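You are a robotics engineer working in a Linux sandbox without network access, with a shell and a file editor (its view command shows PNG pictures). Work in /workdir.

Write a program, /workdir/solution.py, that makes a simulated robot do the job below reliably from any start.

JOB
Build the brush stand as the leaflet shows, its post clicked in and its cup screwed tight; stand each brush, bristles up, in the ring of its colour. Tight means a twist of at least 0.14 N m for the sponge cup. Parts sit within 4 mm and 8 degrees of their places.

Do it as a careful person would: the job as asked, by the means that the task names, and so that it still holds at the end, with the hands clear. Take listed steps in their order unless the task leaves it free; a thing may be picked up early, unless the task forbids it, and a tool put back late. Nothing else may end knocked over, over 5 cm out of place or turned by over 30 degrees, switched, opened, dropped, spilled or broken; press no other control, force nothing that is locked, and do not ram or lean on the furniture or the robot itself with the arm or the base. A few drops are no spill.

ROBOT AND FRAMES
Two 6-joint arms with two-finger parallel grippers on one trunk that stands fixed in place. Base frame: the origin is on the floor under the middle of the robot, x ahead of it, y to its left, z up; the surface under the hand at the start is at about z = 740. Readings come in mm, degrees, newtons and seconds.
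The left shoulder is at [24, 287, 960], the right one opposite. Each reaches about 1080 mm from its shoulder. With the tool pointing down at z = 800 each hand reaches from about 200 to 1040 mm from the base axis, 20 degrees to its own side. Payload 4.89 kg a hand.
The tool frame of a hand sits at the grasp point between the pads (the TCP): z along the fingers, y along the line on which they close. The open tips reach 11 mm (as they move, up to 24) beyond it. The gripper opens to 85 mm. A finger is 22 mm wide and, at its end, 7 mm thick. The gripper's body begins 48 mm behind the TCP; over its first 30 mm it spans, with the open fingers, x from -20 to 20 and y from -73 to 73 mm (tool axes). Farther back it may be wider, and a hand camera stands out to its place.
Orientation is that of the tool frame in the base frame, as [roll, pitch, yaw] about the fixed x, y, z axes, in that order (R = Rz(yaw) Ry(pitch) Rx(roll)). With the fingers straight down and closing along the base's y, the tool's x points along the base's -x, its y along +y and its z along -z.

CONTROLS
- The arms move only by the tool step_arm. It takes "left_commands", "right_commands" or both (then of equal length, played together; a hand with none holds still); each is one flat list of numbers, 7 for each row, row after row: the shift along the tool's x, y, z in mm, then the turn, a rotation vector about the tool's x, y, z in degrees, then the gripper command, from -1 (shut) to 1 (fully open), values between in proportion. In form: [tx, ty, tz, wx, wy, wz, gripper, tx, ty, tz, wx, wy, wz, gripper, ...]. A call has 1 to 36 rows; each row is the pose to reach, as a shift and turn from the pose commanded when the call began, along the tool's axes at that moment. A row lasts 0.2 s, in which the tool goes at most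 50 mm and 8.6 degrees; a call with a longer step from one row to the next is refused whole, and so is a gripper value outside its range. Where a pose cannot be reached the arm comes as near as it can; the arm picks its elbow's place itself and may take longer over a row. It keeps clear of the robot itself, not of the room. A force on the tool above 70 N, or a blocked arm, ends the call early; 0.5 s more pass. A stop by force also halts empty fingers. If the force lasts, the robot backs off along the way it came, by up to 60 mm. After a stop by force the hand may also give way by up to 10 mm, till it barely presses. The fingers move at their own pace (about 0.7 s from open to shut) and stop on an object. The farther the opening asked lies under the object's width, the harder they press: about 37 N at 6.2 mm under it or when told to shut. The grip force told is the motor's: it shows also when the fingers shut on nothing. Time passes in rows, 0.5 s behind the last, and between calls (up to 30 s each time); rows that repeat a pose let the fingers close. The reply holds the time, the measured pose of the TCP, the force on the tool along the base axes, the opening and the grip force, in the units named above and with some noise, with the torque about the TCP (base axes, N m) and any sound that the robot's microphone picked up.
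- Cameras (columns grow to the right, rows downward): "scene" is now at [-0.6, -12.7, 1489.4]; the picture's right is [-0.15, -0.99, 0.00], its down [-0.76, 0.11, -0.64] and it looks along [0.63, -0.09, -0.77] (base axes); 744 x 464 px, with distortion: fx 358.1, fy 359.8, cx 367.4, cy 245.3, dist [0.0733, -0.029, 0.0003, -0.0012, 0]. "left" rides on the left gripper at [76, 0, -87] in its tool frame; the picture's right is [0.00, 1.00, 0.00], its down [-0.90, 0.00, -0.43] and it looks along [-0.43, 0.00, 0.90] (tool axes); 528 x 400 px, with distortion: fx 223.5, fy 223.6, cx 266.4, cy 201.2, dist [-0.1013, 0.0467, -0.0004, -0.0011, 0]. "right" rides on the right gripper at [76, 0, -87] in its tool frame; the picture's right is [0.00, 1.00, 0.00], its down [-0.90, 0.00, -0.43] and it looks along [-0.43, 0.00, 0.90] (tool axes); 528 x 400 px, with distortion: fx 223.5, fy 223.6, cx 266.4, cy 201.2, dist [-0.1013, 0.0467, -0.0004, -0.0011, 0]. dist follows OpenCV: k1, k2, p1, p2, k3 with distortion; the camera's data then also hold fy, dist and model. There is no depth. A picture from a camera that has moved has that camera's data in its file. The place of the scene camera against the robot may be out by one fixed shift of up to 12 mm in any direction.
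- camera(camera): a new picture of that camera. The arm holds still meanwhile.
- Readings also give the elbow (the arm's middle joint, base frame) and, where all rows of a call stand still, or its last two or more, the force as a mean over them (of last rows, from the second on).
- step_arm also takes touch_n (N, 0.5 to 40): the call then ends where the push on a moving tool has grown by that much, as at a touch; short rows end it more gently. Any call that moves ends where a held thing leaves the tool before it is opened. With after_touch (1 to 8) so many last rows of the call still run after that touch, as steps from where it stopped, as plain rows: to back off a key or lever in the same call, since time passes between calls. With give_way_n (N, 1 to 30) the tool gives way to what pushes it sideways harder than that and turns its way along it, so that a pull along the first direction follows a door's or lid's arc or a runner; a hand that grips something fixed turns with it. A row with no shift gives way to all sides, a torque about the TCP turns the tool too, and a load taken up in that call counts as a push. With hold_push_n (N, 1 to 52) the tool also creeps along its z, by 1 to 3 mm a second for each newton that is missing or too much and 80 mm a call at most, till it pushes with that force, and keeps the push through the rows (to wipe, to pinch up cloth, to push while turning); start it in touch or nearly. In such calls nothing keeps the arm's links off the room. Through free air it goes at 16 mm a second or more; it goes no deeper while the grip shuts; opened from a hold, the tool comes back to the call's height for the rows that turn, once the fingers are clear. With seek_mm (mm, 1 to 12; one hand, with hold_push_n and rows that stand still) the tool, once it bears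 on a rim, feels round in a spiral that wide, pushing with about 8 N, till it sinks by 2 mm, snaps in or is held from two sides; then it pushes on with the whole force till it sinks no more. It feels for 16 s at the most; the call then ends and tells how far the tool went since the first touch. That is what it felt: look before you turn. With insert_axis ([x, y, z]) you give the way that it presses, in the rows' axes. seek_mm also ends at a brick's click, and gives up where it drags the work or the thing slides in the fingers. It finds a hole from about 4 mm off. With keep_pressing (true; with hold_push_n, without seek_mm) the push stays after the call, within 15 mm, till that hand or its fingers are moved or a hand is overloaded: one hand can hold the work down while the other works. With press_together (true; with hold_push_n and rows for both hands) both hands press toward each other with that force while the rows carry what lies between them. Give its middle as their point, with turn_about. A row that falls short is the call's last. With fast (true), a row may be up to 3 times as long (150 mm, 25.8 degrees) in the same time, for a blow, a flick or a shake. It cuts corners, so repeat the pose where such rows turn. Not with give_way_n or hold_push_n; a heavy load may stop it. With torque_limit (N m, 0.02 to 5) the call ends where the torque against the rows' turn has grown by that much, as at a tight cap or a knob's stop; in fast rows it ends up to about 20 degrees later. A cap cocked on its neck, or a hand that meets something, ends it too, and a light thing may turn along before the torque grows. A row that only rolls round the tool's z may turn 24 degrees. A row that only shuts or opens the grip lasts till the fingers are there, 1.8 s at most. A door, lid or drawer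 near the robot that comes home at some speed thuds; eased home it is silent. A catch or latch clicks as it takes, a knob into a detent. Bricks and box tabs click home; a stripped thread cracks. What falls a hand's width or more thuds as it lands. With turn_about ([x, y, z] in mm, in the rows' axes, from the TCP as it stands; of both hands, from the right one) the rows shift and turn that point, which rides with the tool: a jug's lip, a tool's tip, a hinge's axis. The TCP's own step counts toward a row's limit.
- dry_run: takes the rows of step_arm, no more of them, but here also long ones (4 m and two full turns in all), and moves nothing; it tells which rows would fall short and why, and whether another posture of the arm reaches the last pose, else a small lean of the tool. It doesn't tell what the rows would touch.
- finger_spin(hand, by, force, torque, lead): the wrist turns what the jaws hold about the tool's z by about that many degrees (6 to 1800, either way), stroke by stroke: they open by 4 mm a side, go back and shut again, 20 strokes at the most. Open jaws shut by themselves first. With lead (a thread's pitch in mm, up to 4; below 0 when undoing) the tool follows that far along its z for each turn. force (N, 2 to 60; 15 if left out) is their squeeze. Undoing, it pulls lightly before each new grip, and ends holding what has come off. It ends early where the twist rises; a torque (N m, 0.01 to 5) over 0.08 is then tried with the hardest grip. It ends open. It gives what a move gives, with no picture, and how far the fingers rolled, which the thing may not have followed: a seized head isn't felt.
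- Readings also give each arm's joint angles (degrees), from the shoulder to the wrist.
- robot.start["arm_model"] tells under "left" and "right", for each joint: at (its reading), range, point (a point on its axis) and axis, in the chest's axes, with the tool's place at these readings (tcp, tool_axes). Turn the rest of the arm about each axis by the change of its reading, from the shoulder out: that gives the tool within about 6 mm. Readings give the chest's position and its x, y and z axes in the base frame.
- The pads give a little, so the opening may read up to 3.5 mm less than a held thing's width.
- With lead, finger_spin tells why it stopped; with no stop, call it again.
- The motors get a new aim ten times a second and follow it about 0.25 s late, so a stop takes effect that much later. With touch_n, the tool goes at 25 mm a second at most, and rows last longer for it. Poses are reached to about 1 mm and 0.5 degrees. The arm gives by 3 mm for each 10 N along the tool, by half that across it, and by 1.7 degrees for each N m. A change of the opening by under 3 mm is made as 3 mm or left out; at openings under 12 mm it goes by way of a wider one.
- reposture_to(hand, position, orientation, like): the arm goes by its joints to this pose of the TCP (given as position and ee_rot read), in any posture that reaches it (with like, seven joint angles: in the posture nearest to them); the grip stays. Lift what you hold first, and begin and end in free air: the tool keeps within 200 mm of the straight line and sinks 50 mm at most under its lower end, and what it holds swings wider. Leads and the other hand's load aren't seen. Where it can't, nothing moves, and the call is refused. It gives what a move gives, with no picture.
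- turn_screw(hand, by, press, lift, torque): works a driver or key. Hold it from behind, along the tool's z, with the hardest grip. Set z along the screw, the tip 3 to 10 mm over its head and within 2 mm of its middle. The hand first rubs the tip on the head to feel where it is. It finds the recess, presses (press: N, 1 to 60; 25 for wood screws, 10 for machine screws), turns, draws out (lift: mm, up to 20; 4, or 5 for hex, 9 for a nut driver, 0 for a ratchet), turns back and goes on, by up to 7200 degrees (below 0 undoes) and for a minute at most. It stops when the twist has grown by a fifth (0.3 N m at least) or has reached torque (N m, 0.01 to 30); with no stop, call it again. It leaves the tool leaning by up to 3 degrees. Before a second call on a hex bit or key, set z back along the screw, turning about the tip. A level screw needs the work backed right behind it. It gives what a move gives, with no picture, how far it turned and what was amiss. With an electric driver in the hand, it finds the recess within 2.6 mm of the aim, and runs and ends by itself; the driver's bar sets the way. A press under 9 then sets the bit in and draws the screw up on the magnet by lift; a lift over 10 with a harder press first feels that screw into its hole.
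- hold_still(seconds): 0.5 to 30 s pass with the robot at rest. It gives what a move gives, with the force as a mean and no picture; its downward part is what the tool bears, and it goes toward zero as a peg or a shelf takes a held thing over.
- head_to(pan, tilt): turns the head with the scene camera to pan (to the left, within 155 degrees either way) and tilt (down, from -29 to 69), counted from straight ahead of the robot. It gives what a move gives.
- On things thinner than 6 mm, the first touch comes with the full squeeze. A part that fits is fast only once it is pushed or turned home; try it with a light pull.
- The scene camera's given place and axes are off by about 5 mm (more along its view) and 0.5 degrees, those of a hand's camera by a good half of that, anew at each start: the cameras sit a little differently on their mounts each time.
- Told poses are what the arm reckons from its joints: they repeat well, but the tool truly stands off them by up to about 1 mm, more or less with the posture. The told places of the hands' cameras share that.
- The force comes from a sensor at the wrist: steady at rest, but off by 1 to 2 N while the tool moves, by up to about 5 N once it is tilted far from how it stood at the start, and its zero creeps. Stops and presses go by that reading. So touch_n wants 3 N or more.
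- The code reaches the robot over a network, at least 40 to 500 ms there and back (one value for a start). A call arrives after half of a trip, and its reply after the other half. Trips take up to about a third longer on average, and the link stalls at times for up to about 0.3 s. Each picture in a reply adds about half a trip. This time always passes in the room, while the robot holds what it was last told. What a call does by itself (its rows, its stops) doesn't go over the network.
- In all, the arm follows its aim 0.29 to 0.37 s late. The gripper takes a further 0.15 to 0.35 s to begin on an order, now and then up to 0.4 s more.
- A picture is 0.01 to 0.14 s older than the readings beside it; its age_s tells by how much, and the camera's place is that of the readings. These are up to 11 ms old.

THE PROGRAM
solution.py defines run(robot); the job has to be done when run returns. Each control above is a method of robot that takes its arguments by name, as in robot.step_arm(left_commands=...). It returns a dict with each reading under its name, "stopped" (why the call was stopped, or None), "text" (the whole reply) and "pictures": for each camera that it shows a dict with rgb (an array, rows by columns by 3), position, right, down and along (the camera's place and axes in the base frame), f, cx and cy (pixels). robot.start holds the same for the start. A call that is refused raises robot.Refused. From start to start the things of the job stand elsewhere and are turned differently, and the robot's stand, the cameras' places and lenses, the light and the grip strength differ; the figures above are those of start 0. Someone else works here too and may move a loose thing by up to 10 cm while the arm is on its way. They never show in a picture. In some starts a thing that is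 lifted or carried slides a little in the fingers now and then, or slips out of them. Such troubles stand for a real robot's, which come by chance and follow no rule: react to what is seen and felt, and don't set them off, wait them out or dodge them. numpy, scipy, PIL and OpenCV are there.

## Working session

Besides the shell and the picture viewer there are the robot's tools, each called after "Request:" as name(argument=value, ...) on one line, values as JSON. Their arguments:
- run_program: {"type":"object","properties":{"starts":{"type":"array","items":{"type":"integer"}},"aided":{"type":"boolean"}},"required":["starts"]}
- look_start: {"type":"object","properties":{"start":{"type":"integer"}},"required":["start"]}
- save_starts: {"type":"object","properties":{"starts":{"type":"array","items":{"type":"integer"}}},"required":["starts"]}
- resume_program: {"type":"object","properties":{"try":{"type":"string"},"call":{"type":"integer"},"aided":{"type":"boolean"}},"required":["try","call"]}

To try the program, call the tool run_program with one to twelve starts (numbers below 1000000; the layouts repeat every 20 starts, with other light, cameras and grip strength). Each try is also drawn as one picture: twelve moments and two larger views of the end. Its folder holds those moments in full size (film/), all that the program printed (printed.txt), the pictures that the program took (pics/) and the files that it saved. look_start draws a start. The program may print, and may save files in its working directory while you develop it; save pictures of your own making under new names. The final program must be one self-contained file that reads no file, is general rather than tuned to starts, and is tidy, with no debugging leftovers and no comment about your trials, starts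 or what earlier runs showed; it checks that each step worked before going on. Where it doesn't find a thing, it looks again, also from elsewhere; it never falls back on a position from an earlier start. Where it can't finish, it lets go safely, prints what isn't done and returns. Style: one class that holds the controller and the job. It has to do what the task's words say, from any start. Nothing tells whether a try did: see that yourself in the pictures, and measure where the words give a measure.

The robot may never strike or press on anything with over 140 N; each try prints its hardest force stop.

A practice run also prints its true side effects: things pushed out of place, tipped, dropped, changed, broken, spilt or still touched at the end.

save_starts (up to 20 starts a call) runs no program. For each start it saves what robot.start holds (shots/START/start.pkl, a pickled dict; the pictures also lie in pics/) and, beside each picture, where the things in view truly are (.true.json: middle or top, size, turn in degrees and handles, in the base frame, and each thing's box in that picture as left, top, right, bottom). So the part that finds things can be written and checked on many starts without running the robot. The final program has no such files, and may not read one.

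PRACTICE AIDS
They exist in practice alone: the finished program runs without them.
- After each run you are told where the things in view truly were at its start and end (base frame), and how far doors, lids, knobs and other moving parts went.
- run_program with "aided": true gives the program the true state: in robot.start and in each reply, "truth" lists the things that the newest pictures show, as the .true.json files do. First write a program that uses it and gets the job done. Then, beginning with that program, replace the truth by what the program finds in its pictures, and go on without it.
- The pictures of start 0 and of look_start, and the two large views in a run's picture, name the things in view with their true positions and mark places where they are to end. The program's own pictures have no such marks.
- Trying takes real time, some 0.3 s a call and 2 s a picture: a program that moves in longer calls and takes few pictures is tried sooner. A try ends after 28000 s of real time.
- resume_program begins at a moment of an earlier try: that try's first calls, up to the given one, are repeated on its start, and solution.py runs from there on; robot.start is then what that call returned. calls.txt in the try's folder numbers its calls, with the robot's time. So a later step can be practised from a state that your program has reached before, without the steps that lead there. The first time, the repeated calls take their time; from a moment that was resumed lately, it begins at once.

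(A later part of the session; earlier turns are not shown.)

```bash
cd /workdir && sed -n 1,450p src/c_class.py
```

```text
# ------------------------------------------------------------------- robot

class BrushStand:
    """The controller and the job. A step that fails raises RuntimeError."""

    def __init__(self, robot):
        self.robot = robot
        self.state = dict(robot.start)
        self.aims = {hand: self.tool(hand) for hand in HANDS}
        self.openings = dict.fromkeys(HANDS, OPEN)
        self.gains = {camera: gain_of(shot) for camera, shot in robot.start["pictures"].items()}
        self.mounts = dict.fromkeys(self.gains, np.zeros(6))
        self.poses = {"table": pose(TABLE * Z)}
        self.held = dict.fromkeys(HANDS)
        self.done = []
        self.clues = {}
        self.screwed = 0.0
        self.post_popped = False

    # Moving

    def call(self, control, **arguments):
        try:
            reply = getattr(self.robot, control)(**arguments)
        except self.robot.Refused as refusal:
            raise RuntimeError(f"{control} was refused: {refusal}") from refusal
        self.state.update(reply)
        if "pop" in str(reply.get("heard")) and "post" in self.done:
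            self.post_popped = True
        return reply

    def tool(self, hand):
        axes = Rotation.from_euler("xyz", self.state[hand + "_ee_rot"], degrees=True).as_matrix()
        return pose(self.state[hand + "_position"], axes)

    def wrist(self, hand):
        """About how far the wrist is turned; this tells its two limits apart."""
        return SIDE[hand] * self.state[hand + "_joint angles"][-1] / 2

    def commands(self, hand, poses):
        rows, last = [], np.zeros(3)
        for frame in poses:
            step = inverse(self.aims[hand]) @ frame
            swing = Rotation.from_matrix(step[:3, :3]).as_rotvec(degrees=True)
            if np.linalg.norm(swing - last) > 180:
                swing *= 1 - 360 / np.linalg.norm(swing)
            rows += [*step[:3, 3], *swing, 2 * self.openings[hand] / OPEN - 1]
            last = swing
        return {hand + "_commands": [float(value) for value in rows]}

    def play(self, hand, poses, **options):
        """Runs one call of rows and keeps track of the commanded pose."""
        reply = self.call("step_arm", **self.commands(hand, poses), **options)
        tool = self.tool(hand)
        on_aim = gap(tool, poses[-1]) < 0.9 and angle_between(tool, poses[-1]) < 0.6
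        self.aims[hand] = poses[-1] if on_aim else tool
        if self.held[hand] and not self.still_holds(hand):
            raise RuntimeError(f"the {self.held[hand].name} left the fingers")
        return reply

    def move(self, hand, target, step=45.0, **options):
        """Moves in a straight line; tells whether the hand came through without a stop."""
        poses = straight_path(hand, self.aims[hand], target, step, 7.4, self.wrist(hand)) + [target]
        while poses:
            far = [angle_between(self.aims[hand], frame) > 90 for frame in poses[:36]]
            count = (far + [True]).index(True)
            stopped = self.play(hand, poses[:count], **options)["stopped"]
            if stopped or gap(self.tool(hand), poses[count - 1]) > 10:
                return False
            poses = poses[count:]
        return True

    def keeps_apart(self, hand, corners):
        """Whether a way from where a hand is stays well off the other hand."""
        spine = np.linspace(0, -WRIST, 5)[:, None] * Z
        other = carry(self.tool(OTHER[hand]), spine)
        tools = path_through(hand, [self.aims[hand], *corners], 30, 15, self.wrist(hand))
        gaps = [cdist(carry(tool, spine), other).min() for tool in [self.aims[hand], *tools]]
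        return min(gaps) > min(200, gaps[0] - 5)

    def go(self, hand, target, step=45.0):
        """Moves through free air."""
        if gap(self.aims[hand], target) > 1 or angle_between(self.aims[hand], target) > 0.5:
            if not (self.keeps_apart(hand, [target]) and self.move(hand, target, step)):
                raise RuntimeError(f"the {hand} hand was held up")

    def shift(self, hand, by, step=5.0, **options):
        return self.move(hand, shifted(self.aims[hand], by), step, **options)

    def load(self, hand):
        """The upward force on a hand at rest."""
        return self.call("hold_still", seconds=0.5)[hand + "_contact_force"][2]

    def unload(self, hand):
        """Moves up or down until the hand neither presses nor pulls."""
        for _ in range(4):
            force = self.load(hand)
            if abs(force + 0.5) < 2:
                return
            self.shift(hand, 0.35 * (force + 0.5) * Z)

    def corners(self, hand, stops):
        """A way up, across over some poses and down, as high as the things below require."""
        held, lowest = self.held[hand], max(stop[2, 3] for stop in stops)
        opening = min(OPEN, max(self.openings[hand], self.state[hand + "_opening"]))
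        for height in np.arange(lowest, max(lowest + 1, 1150), 20):
            corners = [raised(stop, height) for stop in stops]
            tools = path_through(hand, corners, 20, 10, self.wrist(hand))
            balls = [arm_balls(hand, tool, opening) for tool in tools]
            if held:
                skin = carry(held.frame, SHAPES[held.name].skin)
                balls += [np.pad(carry(tool, skin) - SAG * (held.name in LONG) * Z, ((0, 0), (0, 1)))
                          for tool in tools]
            if room_for(np.vstack(balls), self.poses).min() > 17:
                break
        return corners + stops[-1:]

    def route(self, hand, target, *beyond):
        """The corners of a way to a pose that the arm can follow, and go on from; else None.

        Where the hand can't swing round as it leans, it is set upright for the way across."""
        start = self.aims[hand]
        for stops in ([start, target], [start, upright(start), upright(target), target]):
            corners = self.corners(hand, stops)
            poses = path_through(hand, [start, *corners, *beyond], 150, 25, self.wrist(hand))
            rows = self.commands(hand, poses[::-(1 + len(poses) // 37)][::-1])
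            if (self.keeps_apart(hand, [*corners, *beyond])
                    and "fall short" not in self.call("dry_run", **rows)["text"]):
                return corners
        return None

    def travel(self, hand, target):
        for corner in self.route(hand, target) or self.corners(hand, [self.aims[hand], target]):
            self.go(hand, corner)

    def grip(self, hand, opening):
        self.openings[hand] = min(opening, OPEN)
        self.play(hand, [self.aims[hand]] * 2)

    def still_holds(self, hand):
        if self.held[hand].name == "egg":
            return self.state[hand + "_grasp_force"] > 2
        return self.state[hand + "_opening"] > 3

    def feel(self, hand, reach):
        """Feels round for a hole with the held thing, then takes the push off again."""
        aim = self.aims[hand]
        self.play(hand, [aim] * 3, hold_push_n=8, seek_mm=reach,
                  insert_axis=[float(value) for value in -aim[2, :3]])
        self.unload(hand)

    def park(self, hand, offset=PARKING):
        """Takes a hand to its own side, facing the stand."""
        spot = self.poses["foot"][:3, 3] + np.multiply(offset, (1, SIDE[hand], 1))
        target = pose(spot, tool_axes(-SIDE[hand] * 85, 25))
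        if gap(self.tool(hand), target) > 30:
            self.travel(hand, target)

    # Looking

    def view(self, camera, picture):
        hands = [(self.tool(hand), self.state[hand + "_opening"]) for hand in HANDS]
        return make_view(picture, self.gains[camera], self.mounts[camera], hands)

    def look(self, camera):
        return self.view(camera, self.call("camera", camera=camera)["pictures"][camera])

    def look_from(self, hand, targets):
        """Views from those of some poses that the hand can reach."""
        views = []
        for target in targets:
            if (crowding(hand, [target], OPEN, self.poses) < 0.02
                    and self.route(hand, target, raised(target, 1050))):
                self.travel(hand, target)
                views.append(self.look(hand))
        return views

    def look_round(self, hand, name, frame, from_low=False):
        """Yields close views of a thing, first from the sides on which most of it shows."""
        centre, sides, used = carry(frame, middle_of(name)), [], set()
        near = 260 if name in BRUSHES else 215
        stances = [(290, 42)] * from_low + [(near, 28), (near, 15), (near + 30, 40), (near + 85, 15)]
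        for (distance, lean), yaw in product(stances, (-60, 0, 60, -30, 30, -90, 90, -120, 120)):
            target = facing(centre, distance, yaw, lean)
            cost = 0.004 * len(sides) - exposure(name, frame, target, self.poses)
            sides.append((cost, yaw, target))
        for _, yaw, target in sorted(sides, key=lambda side: side[0]):
            for view in self.look_from(hand, [] if yaw in used else [target]):
                used.add(yaw)
                yield view

    def free_of(self, views, names):
        """The views with what these things and the held ones hide marked as unseen."""
        things = [(name, self.poses[name]) for name in names]
        things += [(held.name, self.tool(hand) @ held.frame)
                   for hand, held in self.held.items() if held]
        bodies = [carry(frame, one.points) for name, frame in things for one in SHAPES[name].pieces]
        return [without(view, bodies) for view in views]

    def calibrate(self, hand):
        """Finds how the hand's camera sits, with the pale table behind the open fingers."""
        picture, best = self.robot.start["pictures"][hand], 0.0
        for shift in ((-80, 80 * SIDE[hand], 30), (-60, 80 * SIDE[hand], 0), None):
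            error, share = mount_error(make_view(picture, self.gains[hand]))
            if share > best:
                self.mounts[hand], best = error, share
            if best > 0.7 or not shift:
                return
            self.shift(hand, shift, 45)
            picture = self.call("camera", camera=hand)["pictures"][hand]

    def floor(self, spot):
        """The height of what a thing would rest on at a spot."""
        height = TABLE
        for name in ("board", "block", "foot", "disc"):
            if name in self.poses:
                frame = self.poses[name]
                if distance_to(name, frame, [(spot[0], spot[1], frame[2, 3] + 3)])[0] < 6:
                    height = frame[2, 3] + SHAPES[name].pieces[0].points[:, 2].max()
        return height

    def shown(self, name, frame):
        """What can be seen of a thing at a pose: of a brush in a ring, only its top."""
        on_foot = distance_to("foot", self.poses["foot"], frame[None, :3, 3])[0] < 10
        return name + " top" if name in BRUSHES and on_foot and not lies(frame) else name

    def sightings(self, views, name, middle, reach, guesses=()):
        """Where a thing may be: (score, name, pose) for each patch of its colour."""
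        def spots(height, tilt=0):
            return patches(views, name, tilt, TABLE + height, middle, reach)

        if name in BRUSHES:
            found = []
        elif name == "disc":
            found = [fit_disc(views, spot) for spot in spots(35)[:2]]
        elif name in PARTS:
            levels = (0, PARTS["disc"][0]) if "disc" in self.done else (0,)
            found = [fit_resting(views, name, spot, self.floor(spot), tilt)
                     for level, tilt in product(levels, (0, *SHAPES[name].tilts))
                     for spot in spots(level + (16 if tilt else 26), tilt)]
        else:
            found = [fit_resting(views, name, spot, TABLE) for spot in spots(middle_of(name)[2])]
        if name in BRUSHES or name == "post" and name in self.clues:
            slanted = [fit_freely(views, self.shown(name, frame), frame, (3, 3, 6, 3, 3))
                       for frame in (*guesses, *rods(views, name, middle, reach))]
            found += [fit for fit in slanted if name in BRUSHES or fit[0] > 0.9]
        return [(score, name, frame) for score, frame in sorted(found, key=lambda one: -one[0])
                if score > 0.3 and frame[0, 3] > 240 and self.unclaimed(name, frame)]

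    def unclaimed(self, name, frame):
        """Whether no other loose thing is known to be where this one would be."""
        return not any(overlap(name, frame, other, self.poses[other])
                       for other in ORDER if other in self.poses and name in ORDER)

    def clutter(self, name):
        """The things in known places that could be taken for this one."""
        return [other for other in self.done + self.in_block() if other not in (name, "disc")]

    def search(self, views, names, middle, reach):
        """Finds things in pictures, each at a place of its own; gives those not found."""
        missing = list(names)
        found = [one for name in names for one in self.sightings(views, name, middle, reach)]
        for _, name, frame in sorted(found, key=lambda one: -one[0]):
            if name in missing and self.unclaimed(name, frame):
                missing.remove(name)
                self.poses[name] = frame
        return missing

    def sweep(self, hand, spot):
        """Views from above, all round a spot."""
        self.openings[hand] = OPEN
        corners = ((-130, -110), (0, -110), (0, 110), (-130, 110))
        return self.look_from(hand, [pose((spot[0] + x, spot[1] + y, 990), tool_axes(0))
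                                     for x, y in corners])

    def study(self, hand, name):
        """Looks at a loose thing from close by; False if it isn't near where it was seen."""
        self.openings[hand] = OPEN
        views = list(islice(self.look_round(hand, name, self.poses[name]), 3))
        rough = self.poses.pop(name)
        return bool(views) and self.pin_down(name, self.free_of(views, self.clutter(name)), rough)

    def pin_down(self, name, views, rough):
        """Finds a loose thing exactly in close views of its rough pose; False if it isn't there."""
        reach = (max(70, SHAPES[name].length),) * 2
        found = self.sightings(views, name, carry(rough, middle_of(name)), reach, [rough])
        score, _, frame = found[0] if found else (0, name, rough)
        centre = carry(frame, middle_of(name))
        if name in PARTS:
            on_floor = fit_closely(views, name, centre, self.floor(centre))
            if name not in ("disc", "post") or on_floor[0] > score - 0.1:
                score, frame = on_floor
        else:
            flat = resting(name, centre, self.floor(centre), yaw_of(frame), *SHAPES[name].tilts)
            frame = flat if gap(flat, frame) < 5 and angle_between(flat, frame) < 4 else frame
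        if score < (0.6 if self.unclaimed(name, frame) else 0.9):
            return False
        if name == "post" and not lies(frame):
            frame = pose(frame[:3, 3], self.poses["board"][:3, :3])
            frame = refine(views, name, level_moves(name, frame), (5, 5))
        self.poses[name] = frame
        return True

    def find(self, hand, name):
        """Looks for a loose thing round where it was last known to be, and then farther out."""
        self.poses.pop(name, None)
        middle = self.clues.get(name, self.poses["block" if name in BRUSHES else "board"])[:2, 3]
        for shift in ((0, 0), (-150, -200), (-150, 200), (150, -200), (150, 200)):
            views = self.free_of(self.sweep(hand, middle + shift), self.clutter(name))
            found = self.sightings(views, name, middle + shift, (300, 280)) if views else []
            for _, _, self.poses[name] in found[:3]:
                if self.study(hand, name):
                    return True
        return False

    def measure(self, name, views, riders=()):
        """Fits a resting thing anew and moves along the things that stand in it.

        False if the last of the views doesn't show it there."""
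        frame = self.poses[name]
        turns = name in ("foot", "disc") or lies(frame)
        score, near = climb(views[-1:], name, level_moves(name, frame), (3, 3, 3)[:2 + turns])
        if score < SHAPES[name].seen:
            if edge_share(views[-1], name, frame) < 0.35:
                return False
        elif gap(near, frame) > 5:
            frame, views = near, views[-1:]
        frame = refine(views, name, level_moves(name, frame), (5, 5, 5)[:2 + turns])
        self.settle(name, frame, riders)
        return True

    def in_block(self):
        """The brushes that stand in the block's holes."""
        return [name for name in BRUSHES if name in self.poses and tilt_of(self.poses[name]) < 8
                and distance_to("block", self.poses["block"], carry(self.poses[name], [10 * Z])) < -8]

    def confirm(self, name, views):
        """Measures a thing that the hand is coming to. A brush is too thin to tell its distance."""
        if name not in BRUSHES:
            return self.measure(name, views)
        view, frame = views[-1], self.poses[name]
        across, shown = view.frame[:3, 0], self.shown(name, frame)
        score, near = climb([view], shown, lambda by: shifted(frame, by * across), (2,))
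        if score > SHAPES[shown].seen and gap(near, frame) < 4:
            self.poses[name] = near
            return True
        return max(edge_share(view, shown, shifted(frame, by * across)) for by in (-1, 0, 1)) > 0.33

    def locate(self, name, views, riders=()):
        """Finds a large thing exactly, near where it was, and moves along what stands in it."""
        before = self.poses[name]
        middle = carry(before, middle_of(name))
        spots = patches(views, name, 0, middle[2], middle, (220, 220)) if views else []
        score, frame = max((fit_resting(views, name, spot, before[2, 3]) for spot in spots),
                           key=lambda fit: fit[0], default=(0, None))
        if score < SHAPES[name].seen:
            raise RuntimeError(f"the {name} was not found")
        self.settle(name, refine(views, name, level_moves(name, frame), (5, 5, 5)), riders)

    def settle(self, name, frame, riders):
        for rider in riders:
            self.poses[rider] = frame @ inverse(self.poses[name]) @ self.poses[rider]
        self.poses[name] = frame

    def overview(self):
        """Finds the foot, the board and the block roughly, with the head's camera."""
        view = self.view("scene", self.robot.start["pictures"]["scene"])
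        for pan in (0, 20, -20, None):
            if not self.search([view], ["foot"], (580, 0), (300, 600)):
                if not self.search([view], ["board", "block"], self.poses["foot"][:2, 3], (230, 450)):
                    return
            if pan is None:
                raise RuntimeError("the foot, the board or the block is not in view")
            for hand in HANDS:
                self.go(hand, pose((450, SIDE[hand] * 560, 1080), tool_axes(0)))
            self.call("head_to", pan=pan, tilt=50)
            view = self.look("scene")

    def stand(self):
        """The part by which the stand is measured, and its other parts so far."""
        name = "disc" if "disc" in self.done else "foot"
        return name, [other for other in ["foot"] + self.done if other != name]

    def find_stand(self, hand):
        name, riders = self.stand()
        top = carry(self.poses[name], 22 * Z)
        views = self.look_from(hand, [facing(top, 290, SIDE[hand] * yaw, 10) for yaw in (-40, 20)])
        self.locate(name, self.free_of(views, []), riders)

    def follow_stand(self, view):
        """Measures where the stand is now; False if it isn't about where it was."""
        name, riders = self.stand()
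        return self.measure(name, self.free_of([view], set(riders) - {"foot"}), riders)

    def find_brushes(self, hand, names):
        """Finds the block, and which of these brushes stands in which of its holes."""
        top, known = carry(self.poses["block"], 60 * Z), self.in_block()
        views = self.look_from(hand, [facing(top, 300, yaw, 25) for yaw in (-20, 35, 80)])
        self.locate("block", views, known)
        holes = [pose(hole) for hole in carry(self.poses["block"], BLOCK_HOLES)]
        scores = np.zeros((len(names), len(holes)))
        for (row, name), (column, hole) in product(enumerate(names), enumerate(holes)):
            as_before = name in known and gap(self.poses[name], hole) < 15
            scores[row, column] = likeness(views, name, hole) + 0.2 * as_before
        for row, column in zip(*linear_sum_assignment(-scores)):
            if scores[row, column] > 0.12:
                self.poses[names[row]] = holes[column]

    def find_parts(self, hand):
        """Finds the board, and the loose parts on it and round it."""
        middle = self.poses["board"][:3, 3]
        views = self.sweep(hand, middle)
        self.locate("board", views)
        names = [name for name in PARTS if name not in self.done]
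        for name in names:
            self.poses.pop(name, None)
        if "disc" in names:
            names.remove("disc")
            self.search(views, ["disc"], middle, (300, 280))
        hidden = ({"disc"} ^ set(self.done)) & set(self.poses)
        self.search(self.free_of(views, hidden), names, middle, (300, 280))

    def survey(self):
        for hand in HANDS:
            self.calibrate(hand)
        self.overview()
        self.poses["leaflet"] = pose(self.poses["foot"][:3, 3] + 160 * X, turn(Y, 35))
        self.park("left")
        self.find_brushes("right", list(BRUSHES))
        self.park("right")
        self.find_stand("left")
        self.poses["leaflet"] = self.poses["foot"] @ pose(168 * X, turn(Y, 35))
        self.find_parts("left")

    def check_stand(self, hand, view):
        """Measures the stand under a held thing. The disc hides it from that hand's camera,
        and the other hand's tells only if it has moved a good way."""
        hidden, before = self.held[hand].name == "disc", dict(self.poses)
        there = self.follow_stand(self.look(OTHER[hand]) if hidden else view)
        if hidden:
            there, self.poses = there and gap(before["foot"], self.poses["foot"]) < 12, before
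        if not there:
            raise RuntimeError("the stand is not where it was")

    def check_grip(self, hand, view, in_doubt):
        """Measures how the held thing sits between the fingers; a small slide counts if in doubt."""
        held, tool = self.held[hand], self.tool(hand)
        slid, swung = fit_held(view, held.name, grip_moves(held.name, tool, held.frame),
                               (held.last_view, held.origin))
```

```bash
cd /workdir && sed -n 451,890p src/c_class.py
```

```text
        if in_doubt or gap(slid, swung) > 7:
            held.frame = inverse(tool) @ swung
        elif gap(slid, tool @ held.frame) > 2.5:
            held.frame = inverse(tool) @ slid

    def unseen(self, hand, names, view):
        """Those things that are not seen in their places, in a view or else from round about."""
        def shows(one, name):
            frames = [self.seat(name)]
            if name in BRUSHES:
                frames += [leaning_in_ring(name, frames[0], lean) for lean in (-5, 5)]
            shown = self.shown(name, frames[0])
            return any(likeness([one], shown, frame) > SHAPES[shown].seen for frame in frames)

        views, missing = [view], []
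        for name in names:
            more = islice(self.look_round(hand, name, self.seat(name), from_low=True), 3)
            while not any(shows(one, name) for one in views):
                view = next(more, None)
                if view is None:
                    missing.append(name)
                    break
                views.append(view)
        return missing

    # Handling

    def seat(self, name):
        """Where a thing belongs."""
        if name in BRUSHES:
            return raised(self.poses["disc"] @ pose(ring_place(name)), TABLE + BRUSH_HEIGHTS[0])
        return raised(self.poses["foot"], TABLE + PARTS[name][0])

    def goal(self, name):
        """Where a thing is let go."""
        return shifted(self.seat(name), SLIDE.get(name, 0.0) * Z)

    def choose_grasp(self, hand, name, frame, targets):
        """The best pair of ways to take a thing and to set it down at one of some targets."""
        shape, frames, pairs = SHAPES[name], [frame], []
        if lies(frame) and "sleeve" in name:
            frames.append(frame @ pose(shape.length * Z, turn(X, 180)))
        holds = holds_for(name, frame, targets[0])
        for frame, (rank, hold) in product(frames, enumerate(holds)):
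            takes = ways_to_hold(hand, name, frame, hold, self.poses, name in BRUSHES or not lies(frame))
            for order, target in enumerate(targets if takes else []):
                puts = ways_to_hold(hand, name, target, hold, self.poses, not lies(target))
                pairs += [(take.cost + put.cost + 0.2 * rank / len(holds) + 0.04 * order, take, put)
                          for take in takes for put in puts if (put.yaw - take.yaw) % shape.alike == 0]
        for _, *ways in sorted(pairs, key=lambda pair: pair[0]):
            if all(self.in_reach(hand, way) for way in ways):
                return ways
        return None

    def in_reach(self, hand, way):
        if way.in_reach is None:
            ready = backed_off(way.tool, READY)
            way.in_reach = bool(self.route(hand, ready, way.tool, shifted(way.tool, 150 * Z),
                                           shifted(ready, 120 * Z)))
        return way.in_reach

    def take(self, hand, name, targets):
        """Grips a thing, looking at it on the way in; gives the target that the grip suits."""
        ways = targets and self.choose_grasp(hand, name, self.poses[name], targets)
        if not ways:
            return None
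        take, put = ways
        self.clues[name] = self.poses[name] = take.tool @ inverse(take.grasp)
        self.openings[hand] = take.opening
        self.travel(hand, backed_off(take.tool, READY))
        views = []
        for back in (30, 0, None):
            views.append(self.look(hand))
            if not self.confirm(name, views) or gap(self.poses[name] @ take.grasp, take.tool) > 7:
                raise RuntimeError(f"the {name} is not where it was")
            tool = self.poses[name] @ take.grasp
            if back is not None and not self.move(hand, backed_off(tool, back), 8, touch_n=5):
                raise RuntimeError(f"something is in the way to the {name}")
        origin = self.poses.pop(name)
        self.held[hand] = SimpleNamespace(
            name=name, frame=between_pads(name, inverse(self.tool(hand)) @ origin, take.grip),
            origin=origin, last_view=views[-1], spin=pose(axes=turn(Z, put.yaw - take.yaw)),
            opening=put.opening, fits=gap(targets[0], self.goal(name)) < 1)
        self.grip(hand, EGG_GRIP if name == "egg" else 0)
        if name != "egg" and abs(self.state[hand + "_opening"] - take.width) > 4.5:
            self.release(hand, origin)
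            raise RuntimeError(f"the {name} is not gripped as meant")
        return put.tool @ inverse(put.grasp)

    def lift(self, hand, by, along=Z):
        """Raises the held thing; if it is caught, lets go of it where it is."""
        start, held = self.aims[hand], self.held[hand]
        if not self.shift(hand, by * along, touch_n=6):
            self.go(hand, start, 5)
            self.release(hand, start @ held.frame)
            raise RuntimeError(f"the {held.name} does not come up")

    def holding_at(self, hand, target, up=0.0):
        """The tool's pose that brings the held thing to a target, or that much over it."""
        held = self.held[hand]
        return shifted(target, up * Z) @ held.spin @ inverse(held.frame)

    def height(self, hand):
        """How high the held thing's underside is over the table."""
        return (self.tool(hand) @ self.held[hand].frame)[2, 3] - TABLE

    def lower(self, hand, height, force=4, step=5.0):
        """Lowers the held thing to a height, or until it touches."""
        return self.shift(hand, (height - self.height(hand)) * Z, step, touch_n=force)

    def hover(self, hand, target, up):
        """Brings the held thing's underside exactly over a target; False if it meets something."""
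        self.go(hand, self.holding_at(hand, target, up + 16), 15)
        if not any(self.move(hand, self.holding_at(hand, target, up + 4), 1.0, touch_n=3)
                   for _ in range(2)):
            return False
        for _ in range(2):
            off = (target - self.tool(hand) @ self.held[hand].frame)[:2, 3]
            if np.linalg.norm(off) > 0.45:
                self.shift(hand, np.append(0.8 * off, -2))
        return True

    def enter_ring(self, hand):
        """Eases a brush's tip through the disc, which bears only a light touch."""
        return any(self.lower(hand, BRUSH_HEIGHTS[1] - 9, 3, 1.0) for _ in range(2))

    def sink(self, hand, name):
        """Lowers the held thing into its place, feeling for the way if it stops early."""
        seat, _, limit = PARTS.get(name, BRUSH_HEIGHTS)
        goal = seat + SLIDE.get(name, -4.0)
        self.lower(hand, goal)
        for _ in range(2):
            if self.height(hand) > limit:
                self.lower(hand, goal, 6, 2.0)
        if self.height(hand) > limit and (name in PARTS or self.height(hand) < 28):
            self.feel(hand, 4 if name in PARTS else 2.5)
            self.lower(hand, goal)
        return self.height(hand) <= limit

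    def insert(self, hand, name):
        """Brings the held thing over its place and down into it."""
        seat, entry, _ = PARTS.get(name, BRUSH_HEIGHTS)
        over = entry + 25 + SAG * (name in LONG)
        for attempt, aside in enumerate((0, 0, 2.2, -2.2)):
            self.travel(hand, self.holding_at(hand, self.seat(name), over - seat))
            view = self.look(hand)
            self.check_grip(hand, view, attempt > 0)
            self.check_stand(hand, view)
            target = shifted(self.seat(name), aside * np.cross(self.aims[hand][:3, 1], Z))
            if (self.hover(hand, target, entry - seat + 4)
                    and (name in PARTS or self.enter_ring(hand)) and self.sink(hand, name)):
                return
            self.unload(hand)
            self.lift(hand, entry + 25 - self.height(hand))
            if self.post_popped:
                break
        raise RuntimeError(f"the {name} does not go in")

    def click(self, hand):
        """Presses the post home and tries it with a light pull."""
        for force in (20, 28):
            self.shift(hand, -22 * Z, 1.0, touch_n=force)
            self.unload(hand)
            self.shift(hand, 3 * Z)
            if self.load(hand) < -3:
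                self.unload(hand)
                return
        raise RuntimeError("the post does not click in")

    def spin(self, hand, by, **options):
        """Turns the held thing along its thread; tells whether it has come to a firm stop."""
        reply = self.call("finger_spin", hand=hand, by=by, lead=np.copysign(PITCH, by), **options)
        self.aims[hand] = self.tool(hand)
        self.screwed += np.copysign(reply["fingers rolled"], by)
        return "rose to the torque" in (reply["stopped"] or "")

    def screw(self, hand):
        """Spins the cup down until it is tight. If that is too early, it sits askew."""
        stops = any(self.spin(hand, 720, torque=TIGHT) for _ in range(4))
        if stops and self.screwed > 720:
            return
        if stops:
            self.spin(hand, -self.screwed - 180)
        self.screwed = 0.0
        self.grip(hand, 0)
        raise RuntimeError("the cup does not get tight")

    def release(self, hand, place):
        """Lets go of the held thing at a place and backs away from it."""
        held, self.held[hand] = self.held[hand], None
        self.poses[held.name] = place
        self.grip(hand, held.opening)
        self.go(hand, backed_off(self.aims[hand], READY), 20)

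    def put_down(self, hand, place):
        """Sets the held thing down at a place away from the stand."""
        self.travel(hand, self.holding_at(hand, place, 45))
        self.lower(hand, place[2, 3] - TABLE - 3, 3, 2.0)
        if self.height(hand) > place[2, 3] - TABLE + 8 and not lies(place):
            self.feel(hand, 4)
            self.lower(hand, place[2, 3] - TABLE - 3, 3, 2.0)
        self.release(hand, place)

    def put_back(self, hand):
        self.lift(hand, 16)
        self.held[hand].spin = pose()
        self.put_down(hand, self.held[hand].origin)

    def free_places(self, hand, name, tilt):
        """Poses on the emptiest parts of the board from which a thing is easily fitted.

        The post may also lie on the foot, which is bare until then."""
        spots = carry(self.poses["board"], [(x, y, 16) for x in (0, -60, 60) for y in (0, -45, 45)])
        spin = 0
        if name == "post":
            spots, spin = [*spots, carry(self.poses["foot"], 22 * Z)], spin_of(self.poses[name])
        others = [other for other in ORDER if other in self.poses and other != name]

        def room(place):
            skin = carry(place, SHAPES[name].skin)
            return min([70] + [distance_to(one, self.poses[one], skin).min() for one in others])

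        places = [resting(name, spot, spot[2], yaw, tilt, spin) for spot in spots
                  for yaw in ((60, -60, 0, 120, -120, 180) if tilt else (0,))]
        places = sorted(places, key=lambda place: -room(place))[:12 if tilt else 2]
        return [place for place in places
                if room(place) > 5 and self.choose_grasp(hand, name, place, [self.goal(name)])]

    def pick_up(self, hand, name, targets):
        """Takes a thing and lifts it, a brush along its own axis; gives the target for it."""
        frame, target = self.poses[name], self.take(hand, name, targets)
        if target is not None:
            self.lift(hand, 70 if name in BRUSHES else 16, Z if lies(frame) else frame[:3, 2])
        return target

    def set_aside(self, hand, name, tilt=None):
        """Moves a thing to a free place on the board, if there is a way."""
        if tilt is None:
            tilts = SHAPES[name].tilts + (0,) * (name not in BRUSHES)
            tilt = min(tilts, key=lambda one: abs(one - tilt_of(self.poses[name])))
        place = self.pick_up(hand, name, self.free_places(hand, name, tilt))
        if place is not None:
            self.put_down(hand, place)
        return place is not None

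    def make_room(self, hand, name):
        """Sets aside a small loose part that is next to a thing, if there is one."""
        centre = carry(self.poses[name], [middle_of(name)])
        near = [other for other in PARTS
                if other in self.poses and other not in (name, "post", "disc", *self.done)
                and distance_to(other, self.poses[other], centre) < 60]
        return any(self.study(hand, other) and self.set_aside(hand, other) for other in near)

    def fetch(self, hand, name):
        """Takes a thing so that it can be fitted, setting it down more handily first if need be."""
        for _ in range(4):
            if name not in self.in_block():
                if not (name in self.poses and self.study(hand, name) or self.find(hand, name)):
                    raise RuntimeError(f"the {name} was not found")
            if name == "cup" and lies(self.poses[name]):
                if self.set_aside(hand, name, 0):
                    continue
            elif self.pick_up(hand, name, [self.goal(name)]) is not None:
                return
            awkward = lies(self.poses[name]) or name in BRUSHES
            if not (awkward and self.set_aside(hand, name) or self.make_room(hand, name)):
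                break
        raise RuntimeError(f"there is no free way to take the {name}")

    # The job

    def is_seated(self, name, frame):
        """Whether a thing that is let go at a pose, if that is known, ends in its place."""
        seat, below = self.seat(name), PARTS[name][1] if name in PARTS else BRUSH_HEIGHTS[2]
        return (frame is not None and gap(raised(frame, seat[2, 3]), seat) < 6
                and frame[2, 3] < TABLE + below)

    def install(self, hand, name):
        """Gets one thing into its place on the stand, from wherever it is now."""
        fasten = {"post": self.click, "cup": self.screw}.get(name)
        if self.held[hand]:
            self.insert(hand, name)
        elif not self.is_seated(name, self.poses.get(name)):
            self.fetch(hand, name)
            self.insert(hand, name)
        elif fasten and self.take(hand, name, [self.seat(name)]) is None:
            raise RuntimeError(f"there is no free way to the {name}")
        if self.held[hand]:
            if fasten:
                fasten(hand)
            self.release(hand, self.seat(name))
        self.done.append(name)
        view = self.look(hand)
        self.follow_stand(view)
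        if self.unseen(hand, [name], view):
            self.miss(name)
            raise RuntimeError(f"the {name} is not seen in its place")
        if name == "egg":
            self.right_egg(hand)

    def right_egg(self, hand):
        """Looks at the egg in the cup from round about, and sets it in anew while it leans."""
        for limit in (5, 6.5, 8):
            seat = self.seat("egg")
            views = list(islice(self.look_round(hand, "egg", seat, from_low=True), 3))
            frame = fit_egg(self.free_of(views, ["cup"]), seat)
            if tilt_of(frame) < limit:
                return
            self.done.remove("egg")
            self.poses["egg"] = frame
            if limit == 8 or self.pick_up(hand, "egg", [seat]) is None:
                raise RuntimeError("the egg leans in the cup")
            self.insert(hand, "egg")
            self.release(hand, self.seat("egg"))
            self.done.append("egg")

    def miss(self, name):
        self.done.remove(name)
        self.clues[name] = self.poses.pop(name)

    def get_clear(self, hand):
        """Takes a hand away from where a step has failed, and notes what it has lost."""
        held = self.held[hand]
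        if held and self.still_holds(hand):
            self.unload(hand)
            self.lift(hand, 16)
        elif held:
            self.held[hand], self.clues[held.name] = None, self.tool(hand) @ held.frame
            if self.is_seated(held.name, self.clues[held.name]):
                self.poses[held.name] = self.seat(held.name)
            elif gap(self.clues[held.name], held.origin) < 25:
                self.poses[held.name] = held.origin
            self.shift(hand, 60 * Z, 30)
        else:
            self.move(hand, backed_off(self.aims[hand], READY), 20)
        self.park(hand)
        if not self.held[hand]:
            self.grip(hand, OPEN)

    def press_home(self, hand):
        """Clicks the post in again, by the cup on its top."""
        if self.take(hand, "cup", [self.seat("cup")]) is None:
            raise RuntimeError("there is no free way to the cup")
        try:
            self.click(hand)
            self.post_popped = False
        finally:
            self.release(hand, self.seat("cup"))

    def recover(self, hand, name, in_doubt):
        """Gets the hand clear after a step has failed, and looks at everything anew."""
        self.get_clear(hand)
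        self.find_stand(OTHER[hand])
        if self.post_popped and "cup" in self.done:
            self.press_home(OTHER[hand])
        self.park(OTHER[hand])
        if self.held[hand] or self.is_seated(name, self.poses.get(name)) and not in_doubt:
            return
        if name in PARTS:
            self.find_parts(hand)
        else:
            self.find_brushes(hand, self.in_block())
        if name in self.poses and not in_doubt and (name in BRUSHES or self.study(hand, name)):
            return
        if not self.unseen(hand, [name], self.look(hand)):
            self.poses[name] = self.seat(name)
        elif name in BRUSHES and not self.find(hand, name):
            self.find_brushes(hand, self.in_block() + [name])

    def persist(self, hand, name):
        """Tries a step until it works; a grip that has failed twice is given up for a new one."""
        for attempt in range(5):
            try:
                held = self.held[hand]
                if held and self.still_holds(hand) and (attempt in (2, 4) or not held.fits):
                    self.put_back(hand)
                if attempt or self.post_popped:
                    self.recover(hand, name, attempt == 3)
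                self.park(OTHER[hand], LOOKOUT if name == "disc" else PARKING)
                self.install(hand, name)
                return True
            except RuntimeError as trouble:
                print(f"Trouble: {trouble}.")
        self.let_go(hand)
        return False

    def build(self):
        """Follows the leaflet, and then makes sure that nothing loose has gone from the stand.

        One brush that neither hand gets at may wait until the others are out of its way."""
        for _ in range(3):
            waiting = False
            for name in ORDER:
                hands = HANDS if name in PARTS else HANDS[::-1]
                if name not in self.done and not any(self.persist(hand, name) for hand in hands):
                    if waiting or name in PARTS:
                        raise RuntimeError(f"the {name} could not be put in its place")
                    waiting = True
            self.park("left")
            self.park("right", LOOKOUT)
            loose = [name for name in self.done if name == "egg" or name in BRUSHES]
            for name in self.unseen("right", loose, self.look("right")):
                self.miss(name)
            self.park("right")
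            if len(self.done) == len(ORDER):
                return

    def let_go(self, hand):
        """Frees a hand and takes it out of the way."""
        try:
            if self.held[hand] and self.still_holds(hand):
                self.put_back(hand)
            self.get_clear(hand)
        except RuntimeError:
            if self.held[hand] and self.still_holds(hand):
                self.lower(hand, 0, 3, 2.0)
                self.release(hand, self.tool(hand) @ self.held[hand].frame)

    def run(self):
        try:
            self.survey()
            self.build()
        except (RuntimeError, ValueError) as trouble:
            print(f"Stopped: {trouble}.")
            for hand in HANDS if self.clues else ():
                with suppress(RuntimeError):
                    self.let_go(hand)
        missing = [name for name in ORDER if name not in self.done]
        if missing:
            print(f"Not in place: {', '.join(missing)}.")
        if self.post_popped:
            print("The post is no longer clicked in.")
        if not missing and not self.post_popped:
            print("The stand is built and every brush stands in its ring.")


def run(robot):
    BrushStand(robot).run()
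```

```bash
cd /workdir && cat dev/off.py && cat dev/wrap.py | head -150 && cat dev/e15.py && cat dev/sum.sh && cat dev/ed.py
```

```text
import sys,pickle,json,time,glob,numpy as np,cv2
np.set_printoptions(precision=2,suppress=True,linewidth=170)
exec(open('/workdir/src/a_head.py').read()+open('/workdir/src/b_see.py').read()+open('/workdir/src/c_class.py').read())
def toolpose(r,h): return pose(r[h+'_position'],Rotation.from_euler('xyz',r[h+'_ee_rot'],degrees=True).as_matrix())
def hands(r): return [(toolpose(r,h),r[h+'_opening']) for h in HANDS]
def draw(view,items,S=2,mask=True,crop=None):
    im=view.rgb.copy()
    if mask: im[...,2]+=60*(1-view.seen)
    im=cv2.resize(np.clip(im,0,255).astype(np.uint8),None,fx=S,fy=S,interpolation=cv2.INTER_CUBIC)
    for n,T in items:
        if n in('table','leaflet') or carry(inverse(view.frame),carry(T,SHAPES[n].points))[:,2].min()<10: continue
        for p in SHAPES[n].pieces:
            h=cv2.convexHull(project(view,carry(T,p.points)))
            cv2.polylines(im,[((np.clip(h,-3000,3000)+.5)*S*16-8).astype(np.int32)],True,(0,255,255),1,cv2.LINE_AA,4)
    if crop is not None:
        c=((project(view,crop[0])+.5)*S).astype(int); r=int(crop[1]*S); im=cv2.getRectSubPix(im,(2*r,2*r),(float(c[0]),float(c[1])))
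    return im[::-1,::-1].copy() if view.rgb.shape[1]==528 else im
def sheet(ims,cols,f='pics/a.png'):
    h=max(i.shape[0] for i in ims);w=max(i.shape[1] for i in ims); W=np.zeros((h*((len(ims)+cols-1)//cols),w*cols,3),np.uint8)
    for k,i in enumerate(ims): W[k//cols*h:k//cols*h+i.shape[0],k%cols*w:k%cols*w+i.shape[1]]=i
    cv2.imwrite('/workdir/'+f,W[...,::-1])
def label(im,t):
    cv2.putText(im,t,(3,14),0,.45,(0,0,0),3); cv2.putText(im,t,(3,14),0,.45,(255,255,0),1); return im
@lru_cache(None)
def old_gain(run,cam):
    for f in sorted(glob.glob(sorted(glob.glob(f'/workdir/runs/{run}*'))[0]+'/v/*.pkl')):
        d=pickle.load(open(f,'rb'))
        if d['camera']==cam: d['pic']['rgb']=cv2.imdecode(d['pic']['rgb'],1); return gain_of(d['pic'])
def load(run,n):
    d=pickle.load(open(sorted(glob.glob(f'/workdir/runs/{run}*'))[0]+'/v/%03d.pkl'%n,'rb')); d['pic']['rgb']=cv2.imdecode(d['pic']['rgb'],1)
    v=make_view(d['pic'],d['gain'] if 'gain' in d else old_gain(run,d['camera']),d['mount'],hands(d['read'])); v.d=d; return v
def items(v):
    return list(v.d['poses'].items())+[(x[0],toolpose(v.d['read'],h)@x[1]) for h,x in v.d['held'].items() if x]
TN = {'post': 'gold post', 'disc': 'guide disc', 'cup': 'sponge cup', 'egg': 'blending egg', 'foot': 'marble foot', 'board': 'parts board', 'block': 'brush block'}
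def true_of(T,name):
    return next((t for t in T if t['name']==TN.get(name,name) or (name in BRUSHES and t['name'].startswith(name+' '))),None)
def job_of(v):
    j=BrushStand(SimpleNamespace(start={**v.d['read'],'pictures':{}})); j.poses=dict(v.d['poses']); j.done=list(v.d['done'])
    j.held={h:x and SimpleNamespace(name=x[0],frame=x[1]) for h,x in v.d['held'].items()}; return j

# ---- development wrapper
import pickle as _pk, time as _time, traceback as _tb, os as _os
np.set_printoptions(precision=1, suppress=True, linewidth=200)
_TN = {'post': 'gold post', 'disc': 'guide disc', 'cup': 'sponge cup', 'egg': 'blending egg', 'foot': 'marble foot', 'board': 'parts board', 'block': 'brush block'}
_job = []
class Dev(BrushStand):
    def __init__(self, robot):
        super().__init__(robot); self.lf = open('log.txt', 'w'); self.n = 0; self.t0 = _time.time(); self.depth = 0; self.truth = {}; self.tag = ''
        self.note(robot.start)
    def note(self, r):
        for t in r.get('truth', []) or []: self.truth[t['name']] = (t, self.state['t'])
    def say(self, *a):
        print('%6.1f' % self.state['t'], ' ' * self.depth, *a, file=self.lf, flush=True)
    def call(self, control, **kw):
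        r = super().call(control, **kw); self.note(r)
        ex = [l[:170] for l in r['text'].split('\n') if l.startswith(('heard', 'fingers', 'felt', 'seek', 'went'))]
        h = self.h = 'left' if 'left_commands' in kw else 'right' if 'right_commands' in kw else kw.get('hand', getattr(self, 'h', 'left'))
        o = {k: v for k, v in kw.items() if 'commands' not in k and k != 'insert_axis'}
        if control not in ('camera', 'dry_run'):
            S = self.state
            self.say('.', control[:4], h[0], np.array(S[h + '_position']), tool_angles(h, self.tool(h)), 'F', np.array(S[h + '_contact_force']), 'g', S[h + '_opening'], S[h + '_grasp_force'], o or '', (r['stopped'] or '').replace('the force on the tool changed by as much as was asked; the commanded pose now lies on the row', 'TOUCH' + ' ' * 99)[:110].strip(), ex or '')
            if 'seek_mm' in kw or control == 'finger_spin': self.say('   ', [l[:300] for l in r['text'].split('\n') if not l.startswith(('t:', 'left_', 'right_', 'chest', 'head'))])
        return r
    def view(self, camera, picture):
        self.n += 1
        _os.makedirs('v', exist_ok=True)
        pic = dict(picture); pic['rgb'] = cv2.imencode('.png', np.ascontiguousarray(picture['rgb']))[1]
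        _pk.dump({'pic': pic, 'read': {k: v for k, v in self.state.items() if k not in ('pictures', 'text', 'arm_model')}, 'mount': self.mounts[camera], 'gain': self.gains[camera], 'camera': camera, 'poses': dict(self.poses), 'done': list(self.done), 'tag': self.tag,
                  'truth': {k: v[0] for k, v in self.truth.items() if self.state['t'] - v[1] < 1}, 'held': {h: v and (v.name, v.frame) for h, v in self.held.items()}}, open('v/%03d.pkl' % self.n, 'wb'))
        self.say('* view', self.n, camera)
        self.last = super().view(camera, picture); return self.last
    def err(self, name, frame=None):
        frame = self.poses.get(name) if frame is None else frame
        if frame is None: return 'none'
        t = [v for k, v in self.truth.items() if k == _TN.get(name, name) or (name in BRUSHES and k.startswith(name + ' '))]
        c = carry(frame, middle_of(name) + (4 * X if name in ('foot', 'disc') else 0))
        out = '%s %s yaw %.1f tilt %.1f' % (name, c, yaw_of(frame), tilt_of(frame))
        if t: out += ' | err %s yaw %.1f tilt %s%s' % (c - t[0][0]['centre'], t[0][0]['yaw'] + 90, t[0][0]['tilt'], ' (old)' if self.state['t'] - t[0][1] > 3 else '')
        return out
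def _trace(name):
    inner = getattr(BrushStand, name, None)
    if inner is None: return
    def outer(self, *a, **k):
        sa = [x for x in a if isinstance(x, (str, int, float)) or (isinstance(x, list) and x and isinstance(x[0], str))]
        old = self.tag; self.tag = name + ' ' + ' '.join(map(str, sa)); self.say('>', name, *sa); self.depth += 1; t = _time.process_time()
        h0 = name == 'check_grip' and self.held[a[0]].frame
        try:
            r = inner(self, *a, **k)
        except Exception as e:
            self.depth -= 1; self.tag = old; self.say('!', name, repr(e)); raise
        self.depth -= 1; self.tag = old
        names = [x for x in sa if isinstance(x, str) and x in SHAPES] + [y for x in sa if isinstance(x, list) for y in x]
        if name in ('find_stand', 'check_stand'): names = ['foot'] + ['disc'] * ('disc' in self.done)
        if name == 'find_brushes': names = ['block']
        if name == 'check_grip' and self.held[a[0]]:
            h = self.held[a[0]]; self.say('  held', h.frame[:3, 3], h.frame[:3, 2] * 57.3, self.err(h.name, self.tool(a[0]) @ h.frame))
            if gap(h0, h.frame) > 0: self.say('  CORRECTED', h.name, (self.tool(a[0]) @ (h.frame - h0))[:3, 3], 'turn %.1f' % angle_between(h0, h.frame), 'was', self.err(h.name, self.tool(a[0]) @ h0).split('|')[-1])
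        if name == 'unseen': self.say('  score', [(n, round(float(likeness([a[2]], self.shown(n, self.seat(n)), self.seat(n))), 2)) for n in a[1]]); names = []
        if name == 'sightings': self.say('  ', [(round(float(s), 2), np.round(carry(f, middle_of(n))).astype(int).tolist(), int(tilt_of(f))) for s, n, f in r]); return r
        if name == 'choose_grasp': self.say('  ', [(round(w.cost, 2), tool_angles(a[0], w.tool), w.opening) for w in r or []]); names = []; 
        self.say("<", name, r if isinstance(r, (bool, np.bool_, float, list)) and name != "choose_grasp" else '', 'cpu %.1f' % (_time.process_time() - t), *[('\n' + ' ' * 12 if len(names) > 1 else '') + self.err(n) for n in names if n in self.poses])
        return r
    setattr(Dev, name, outer)
for _n in 'calibrate sightings search find measure find_stand locate find_brushes find_parts install take choose_grasp insert check_grip check_stand click screw release unseen recover put_down put_back press_home let_go study pin_down fetch set_aside make_room right_egg'.split(): _trace(_n)
def _experiment(job): job.run()
def run(robot):
    global _lk
    job = Dev(robot); _job[:] = [job]
    try: _experiment(job)
    except Exception:
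        job.say(_tb.format_exc()); print(_tb.format_exc()[-90:])
    _pk.dump({k: getattr(job, k) for k in ('poses', 'done', 'mounts', 'openings')}, open('end.pkl', 'wb'))
    print('real %.0f cpu %.0f' % (_time.time() - job.t0, _time.process_time()))
_fit_egg = fit_egg
def fit_egg(views, seat):
    f = _fit_egg(views, seat); _job[0].say('EGG', len(views), _job[0].err('egg', f)); return f
# drop experiment: some parts and brushes are let go in mid carry
NP, NB, LIMIT = 1, 1, 2600
def _experiment(job):
    rng = np.random.default_rng(int(job.robot.start['pictures']['scene']['rgb'].sum()) % 100000)
    drops = {str(n): int(rng.integers(1, 12)) for n in rng.choice(list(PARTS), NP, replace=False)}
    drops.update({str(n): int(rng.integers(2, 17)) for n in rng.choice(BRUSH_ORDER, NB, replace=False)})
    st = SimpleNamespace(rows=0)
    drops = {'post': int(rng.integers(1, 9)), **{k: v for k, v in drops.items() if k in BRUSHES}}
    play0, persist0, call0 = job.play, job.persist, job.call
    class Enough(Exception): pass
    def call(control, **kw):
        if job.state['t'] > LIMIT and not any(job.held.values()): raise Enough('time')
        return call0(control, **kw)
    def play(hand, poses, **o):
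        held = job.held[hand]
        if held and held.name in drops and job.tag.startswith('insert'):
            k = drops[held.name] - st.rows; st.rows += len(poses)
            if k < len(poses) or o:
                k = max(0, min(k, len(poses) - 1)); drops.pop(held.name); st.rows = 0
                rows = job.commands(hand, poses + [poses[-1]] * 3)
                for i in range(k, len(poses) + 3): rows[hand + '_commands'][7 * i + 6] = 2 * (SHAPES[held.name].width + 18) / OPEN - 1
                job.call('step_arm', **rows); job.aims[hand] = job.tool(hand)
                job.say('DROP', held.name, 'tip at', (poses[k] @ held.frame)[:3, 3])
                return play0(hand, [job.aims[hand]] * 2)
        return play0(hand, poses, **o)
    def persist(hand, name):
        if NB == 0 and name in BRUSHES or not drops and name in BRUSHES and job.done[-1] in BRUSHES and NB < 0: raise Enough('parts done')
        return persist0(hand, name)
    job.play, job.persist, job.call = play, persist, call
    try: job.run()
    except Enough as e: print('END', e, len(job.done))
#!/bin/bash
# sum.sh RUN : one compact line per start
for d in /workdir/runs/$1_start*; do echo -n "${d##*start}: "; grep -E "held \[|CORRECTED|! install|! recover|! put_back|heard|'seek_mm'" $d/log.txt | sed -e 's/  */ /g' -e 's/^ *\([0-9]*\)\.[0-9] held \[[^]]*\] \[[^]]*\] \([a-z]*\)[a-z ]*\[.*| err \[ *\([^]]*\)\] yaw.*tilt \([0-9]*\).*/\2(\3 t\4)/' -e 's/\. [a-z]* .*heard:/HEARD/' -e 's/\. step.*seek_mm.*/SEEK/' -e 's/! install RuntimeError//' -e 's/ t0)/)/' -e 's/ yaw [-0-9.]* tilt/ t/' | grep -v "HEARD snap" | awk -F'[( )]' '/^[a-z]*\(/{if (($2*$2+$3*$3+$4*$4)<6.3 && ($1=="egg" || $5!~/t[2-9]$|t[0-9][0-9]$/)) next} {print}' | cut -c1-100 | tr '\n' ';'; echo; done
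class Ed:
    def __init__(s,f): s.f='/workdir/'+f; s.c=open(s.f).read()
    def rep(s,a,b,n=1):
        assert s.c.count(a)==n,(s.c.count(a),a); s.c=s.c.replace(a,b); return s
    def method(s,name,new):
        c=s.c; i=c.index('    def %s('%name); j=min(x for x in (c.find('\n    def ',i+5),c.find('\n    # ',i+5),c.find('\n\ndef run',i)) if x>0)
        s.c=c[:i]+new.strip('\n')+('\n' if new.strip() else '')+c[j+(0 if new.strip() else 1):]; return s
    def func(s,name,new):
        c=s.c; i=c.index('\ndef %s('%name)+1; j=c.find('\n\n\n',i); j=len(c) if j<0 else j+3
        s.c=c[:i]+(new.strip('\n')+('\n\n\n' if j<len(c) else '\n') if new.strip() else '')+c[j:]; return s
    def save(s): open(s.f,'w').write(s.c)
```

```bash
cd /workdir && ls runs/036_start256 | head; ls runs/036_start256/v | wc -l; grep -n "blue" runs/036_start256/log.txt | cut -c1-220 | head -60
```

```text
calls.txt
end.pkl
film
film.png
log.txt
pics
printed.txt
solution.py
v
287
20:   5.5  > find_brushes right ['purple', 'yellow', 'red', 'teal', 'pink', 'white', 'orange', 'blue', 'green']
1285: 943.6  > install right blue
1286: 943.6   > fetch right blue
1287: 943.6    > take right blue
1288: 943.6     > choose_grasp right blue
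1302: 961.6   > insert right blue
1305: 966.8    DROP blue tip at [ 621.6 -377.1  854.5]
1307: 968.5   ! insert RuntimeError('the blue left the fingers')
1308: 968.5  ! install RuntimeError('the blue left the fingers')
1309: 968.5  > recover right blue False
1360:1008.5   > unseen right ['blue']
1369:1019.0     score [('blue', -0.13)]
1370:1019.0   < unseen ['blue'] cpu 0.3
1371:1019.0   > find right blue
1383:1032.5    > sightings blue
1385:1032.5    > study right blue
1393:1044.6     > pin_down blue
1394:1044.6      > sightings blue
1396:1044.6     < pin_down True cpu 2.6 blue [ 613.1 -281.7  747.9] yaw 174.5 tilt 88.3 | err [-1.9  0.3 -0.1] yaw -5.0 tilt 89
1397:1044.6    < study True cpu 2.8 blue [ 613.1 -281.7  747.9] yaw 174.5 tilt 88.3 | err [-1.9  0.3 -0.1] yaw -5.0 tilt 89
1398:1044.6   < find True cpu 6.1 blue [ 613.1 -281.7  747.9] yaw 174.5 tilt 88.3 | err [-1.9  0.3 -0.1] yaw -5.0 tilt 89
1399:1044.6  < recover  cpu 7.9 blue [ 613.1 -281.7  747.9] yaw 174.5 tilt 88.3 | err [-1.9  0.3 -0.1] yaw -5.0 tilt 89
1400:1044.6  > install right blue
1401:1044.6   > fetch right blue
1402:1044.6    > study right blue
1410:1056.2     > pin_down blue
1411:1056.2      > sightings blue
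1413:1056.2     < pin_down True cpu 2.6 blue [ 617.7 -282.2  747.9] yaw 174.7 tilt 88.3 | err [ 2.7 -0.2 -0.1] yaw -5.0 tilt 89
1414:1056.2    < study True cpu 2.8 blue [ 617.7 -282.2  747.9] yaw 174.7 tilt 88.3 | err [ 2.7 -0.2 -0.1] yaw -5.0 tilt 89
1415:1056.2    > take right blue
1416:1056.2     > choose_grasp right blue
1419:1056.2    < take  cpu 0.1 blue [ 617.7 -282.2  747.9] yaw 174.7 tilt 88.3 | err [ 2.7 -0.2 -0.1] yaw -5.0 tilt 89
1420:1056.2    > set_aside right blue
1421:1056.2     > choose_grasp right blue
1424:1056.2     > choose_grasp right blue
1427:1056.2     > choose_grasp right blue
1430:1056.2     > choose_grasp right blue
1433:1056.2     > choose_grasp right blue
1436:1056.2     > choose_grasp right blue
1439:1056.2     > choose_grasp right blue
1442:1056.2     > choose_grasp right blue
1445:1056.2     > choose_grasp right blue
1448:1056.2     > choose_grasp right blue
1451:1056.2     > choose_grasp right blue
1454:1056.2     > choose_grasp right blue
1457:1056.2     > take right blue
1458:1056.2      > choose_grasp right blue
1461:1056.2     < take  cpu 2.6 blue [ 617.7 -282.2  747.9] yaw 174.7 tilt 88.3 | err [ 2.7 -0.2 -0.1] yaw -5.0 tilt 89
1462:1056.2    < set_aside False cpu 22.4 blue [ 617.7 -282.2  747.9] yaw 174.7 tilt 88.3 | err [ 2.7 -0.2 -0.1] yaw -5.0 tilt 89
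1463:1056.2    > make_room right blue
1464:1056.2    < make_room False cpu 0.0 blue [ 617.7 -282.2  747.9] yaw 174.7 tilt 88.3 | err [ 2.7 -0.2 -0.1] yaw -5.0 tilt 89
1465:1056.2   ! fetch RuntimeError('there is no free way to take the blue')
1466:1056.2  ! install RuntimeError('there is no free way to take the blue')
1467:1056.2  > recover right blue False
1515:1120.8  < recover  cpu 1.4 blue [ 617.7 -282.2  747.9] yaw 174.7 tilt 88.3 | err [ 2.7 -0.2 -0.1] yaw -5.0 tilt 89
1516:1120.8  > install right blue
1517:1120.8   > fetch right blue
1518:1120.8    > study right blue
1526:1131.4     > pin_down blue
1527:1131.4      > sightings blue
```

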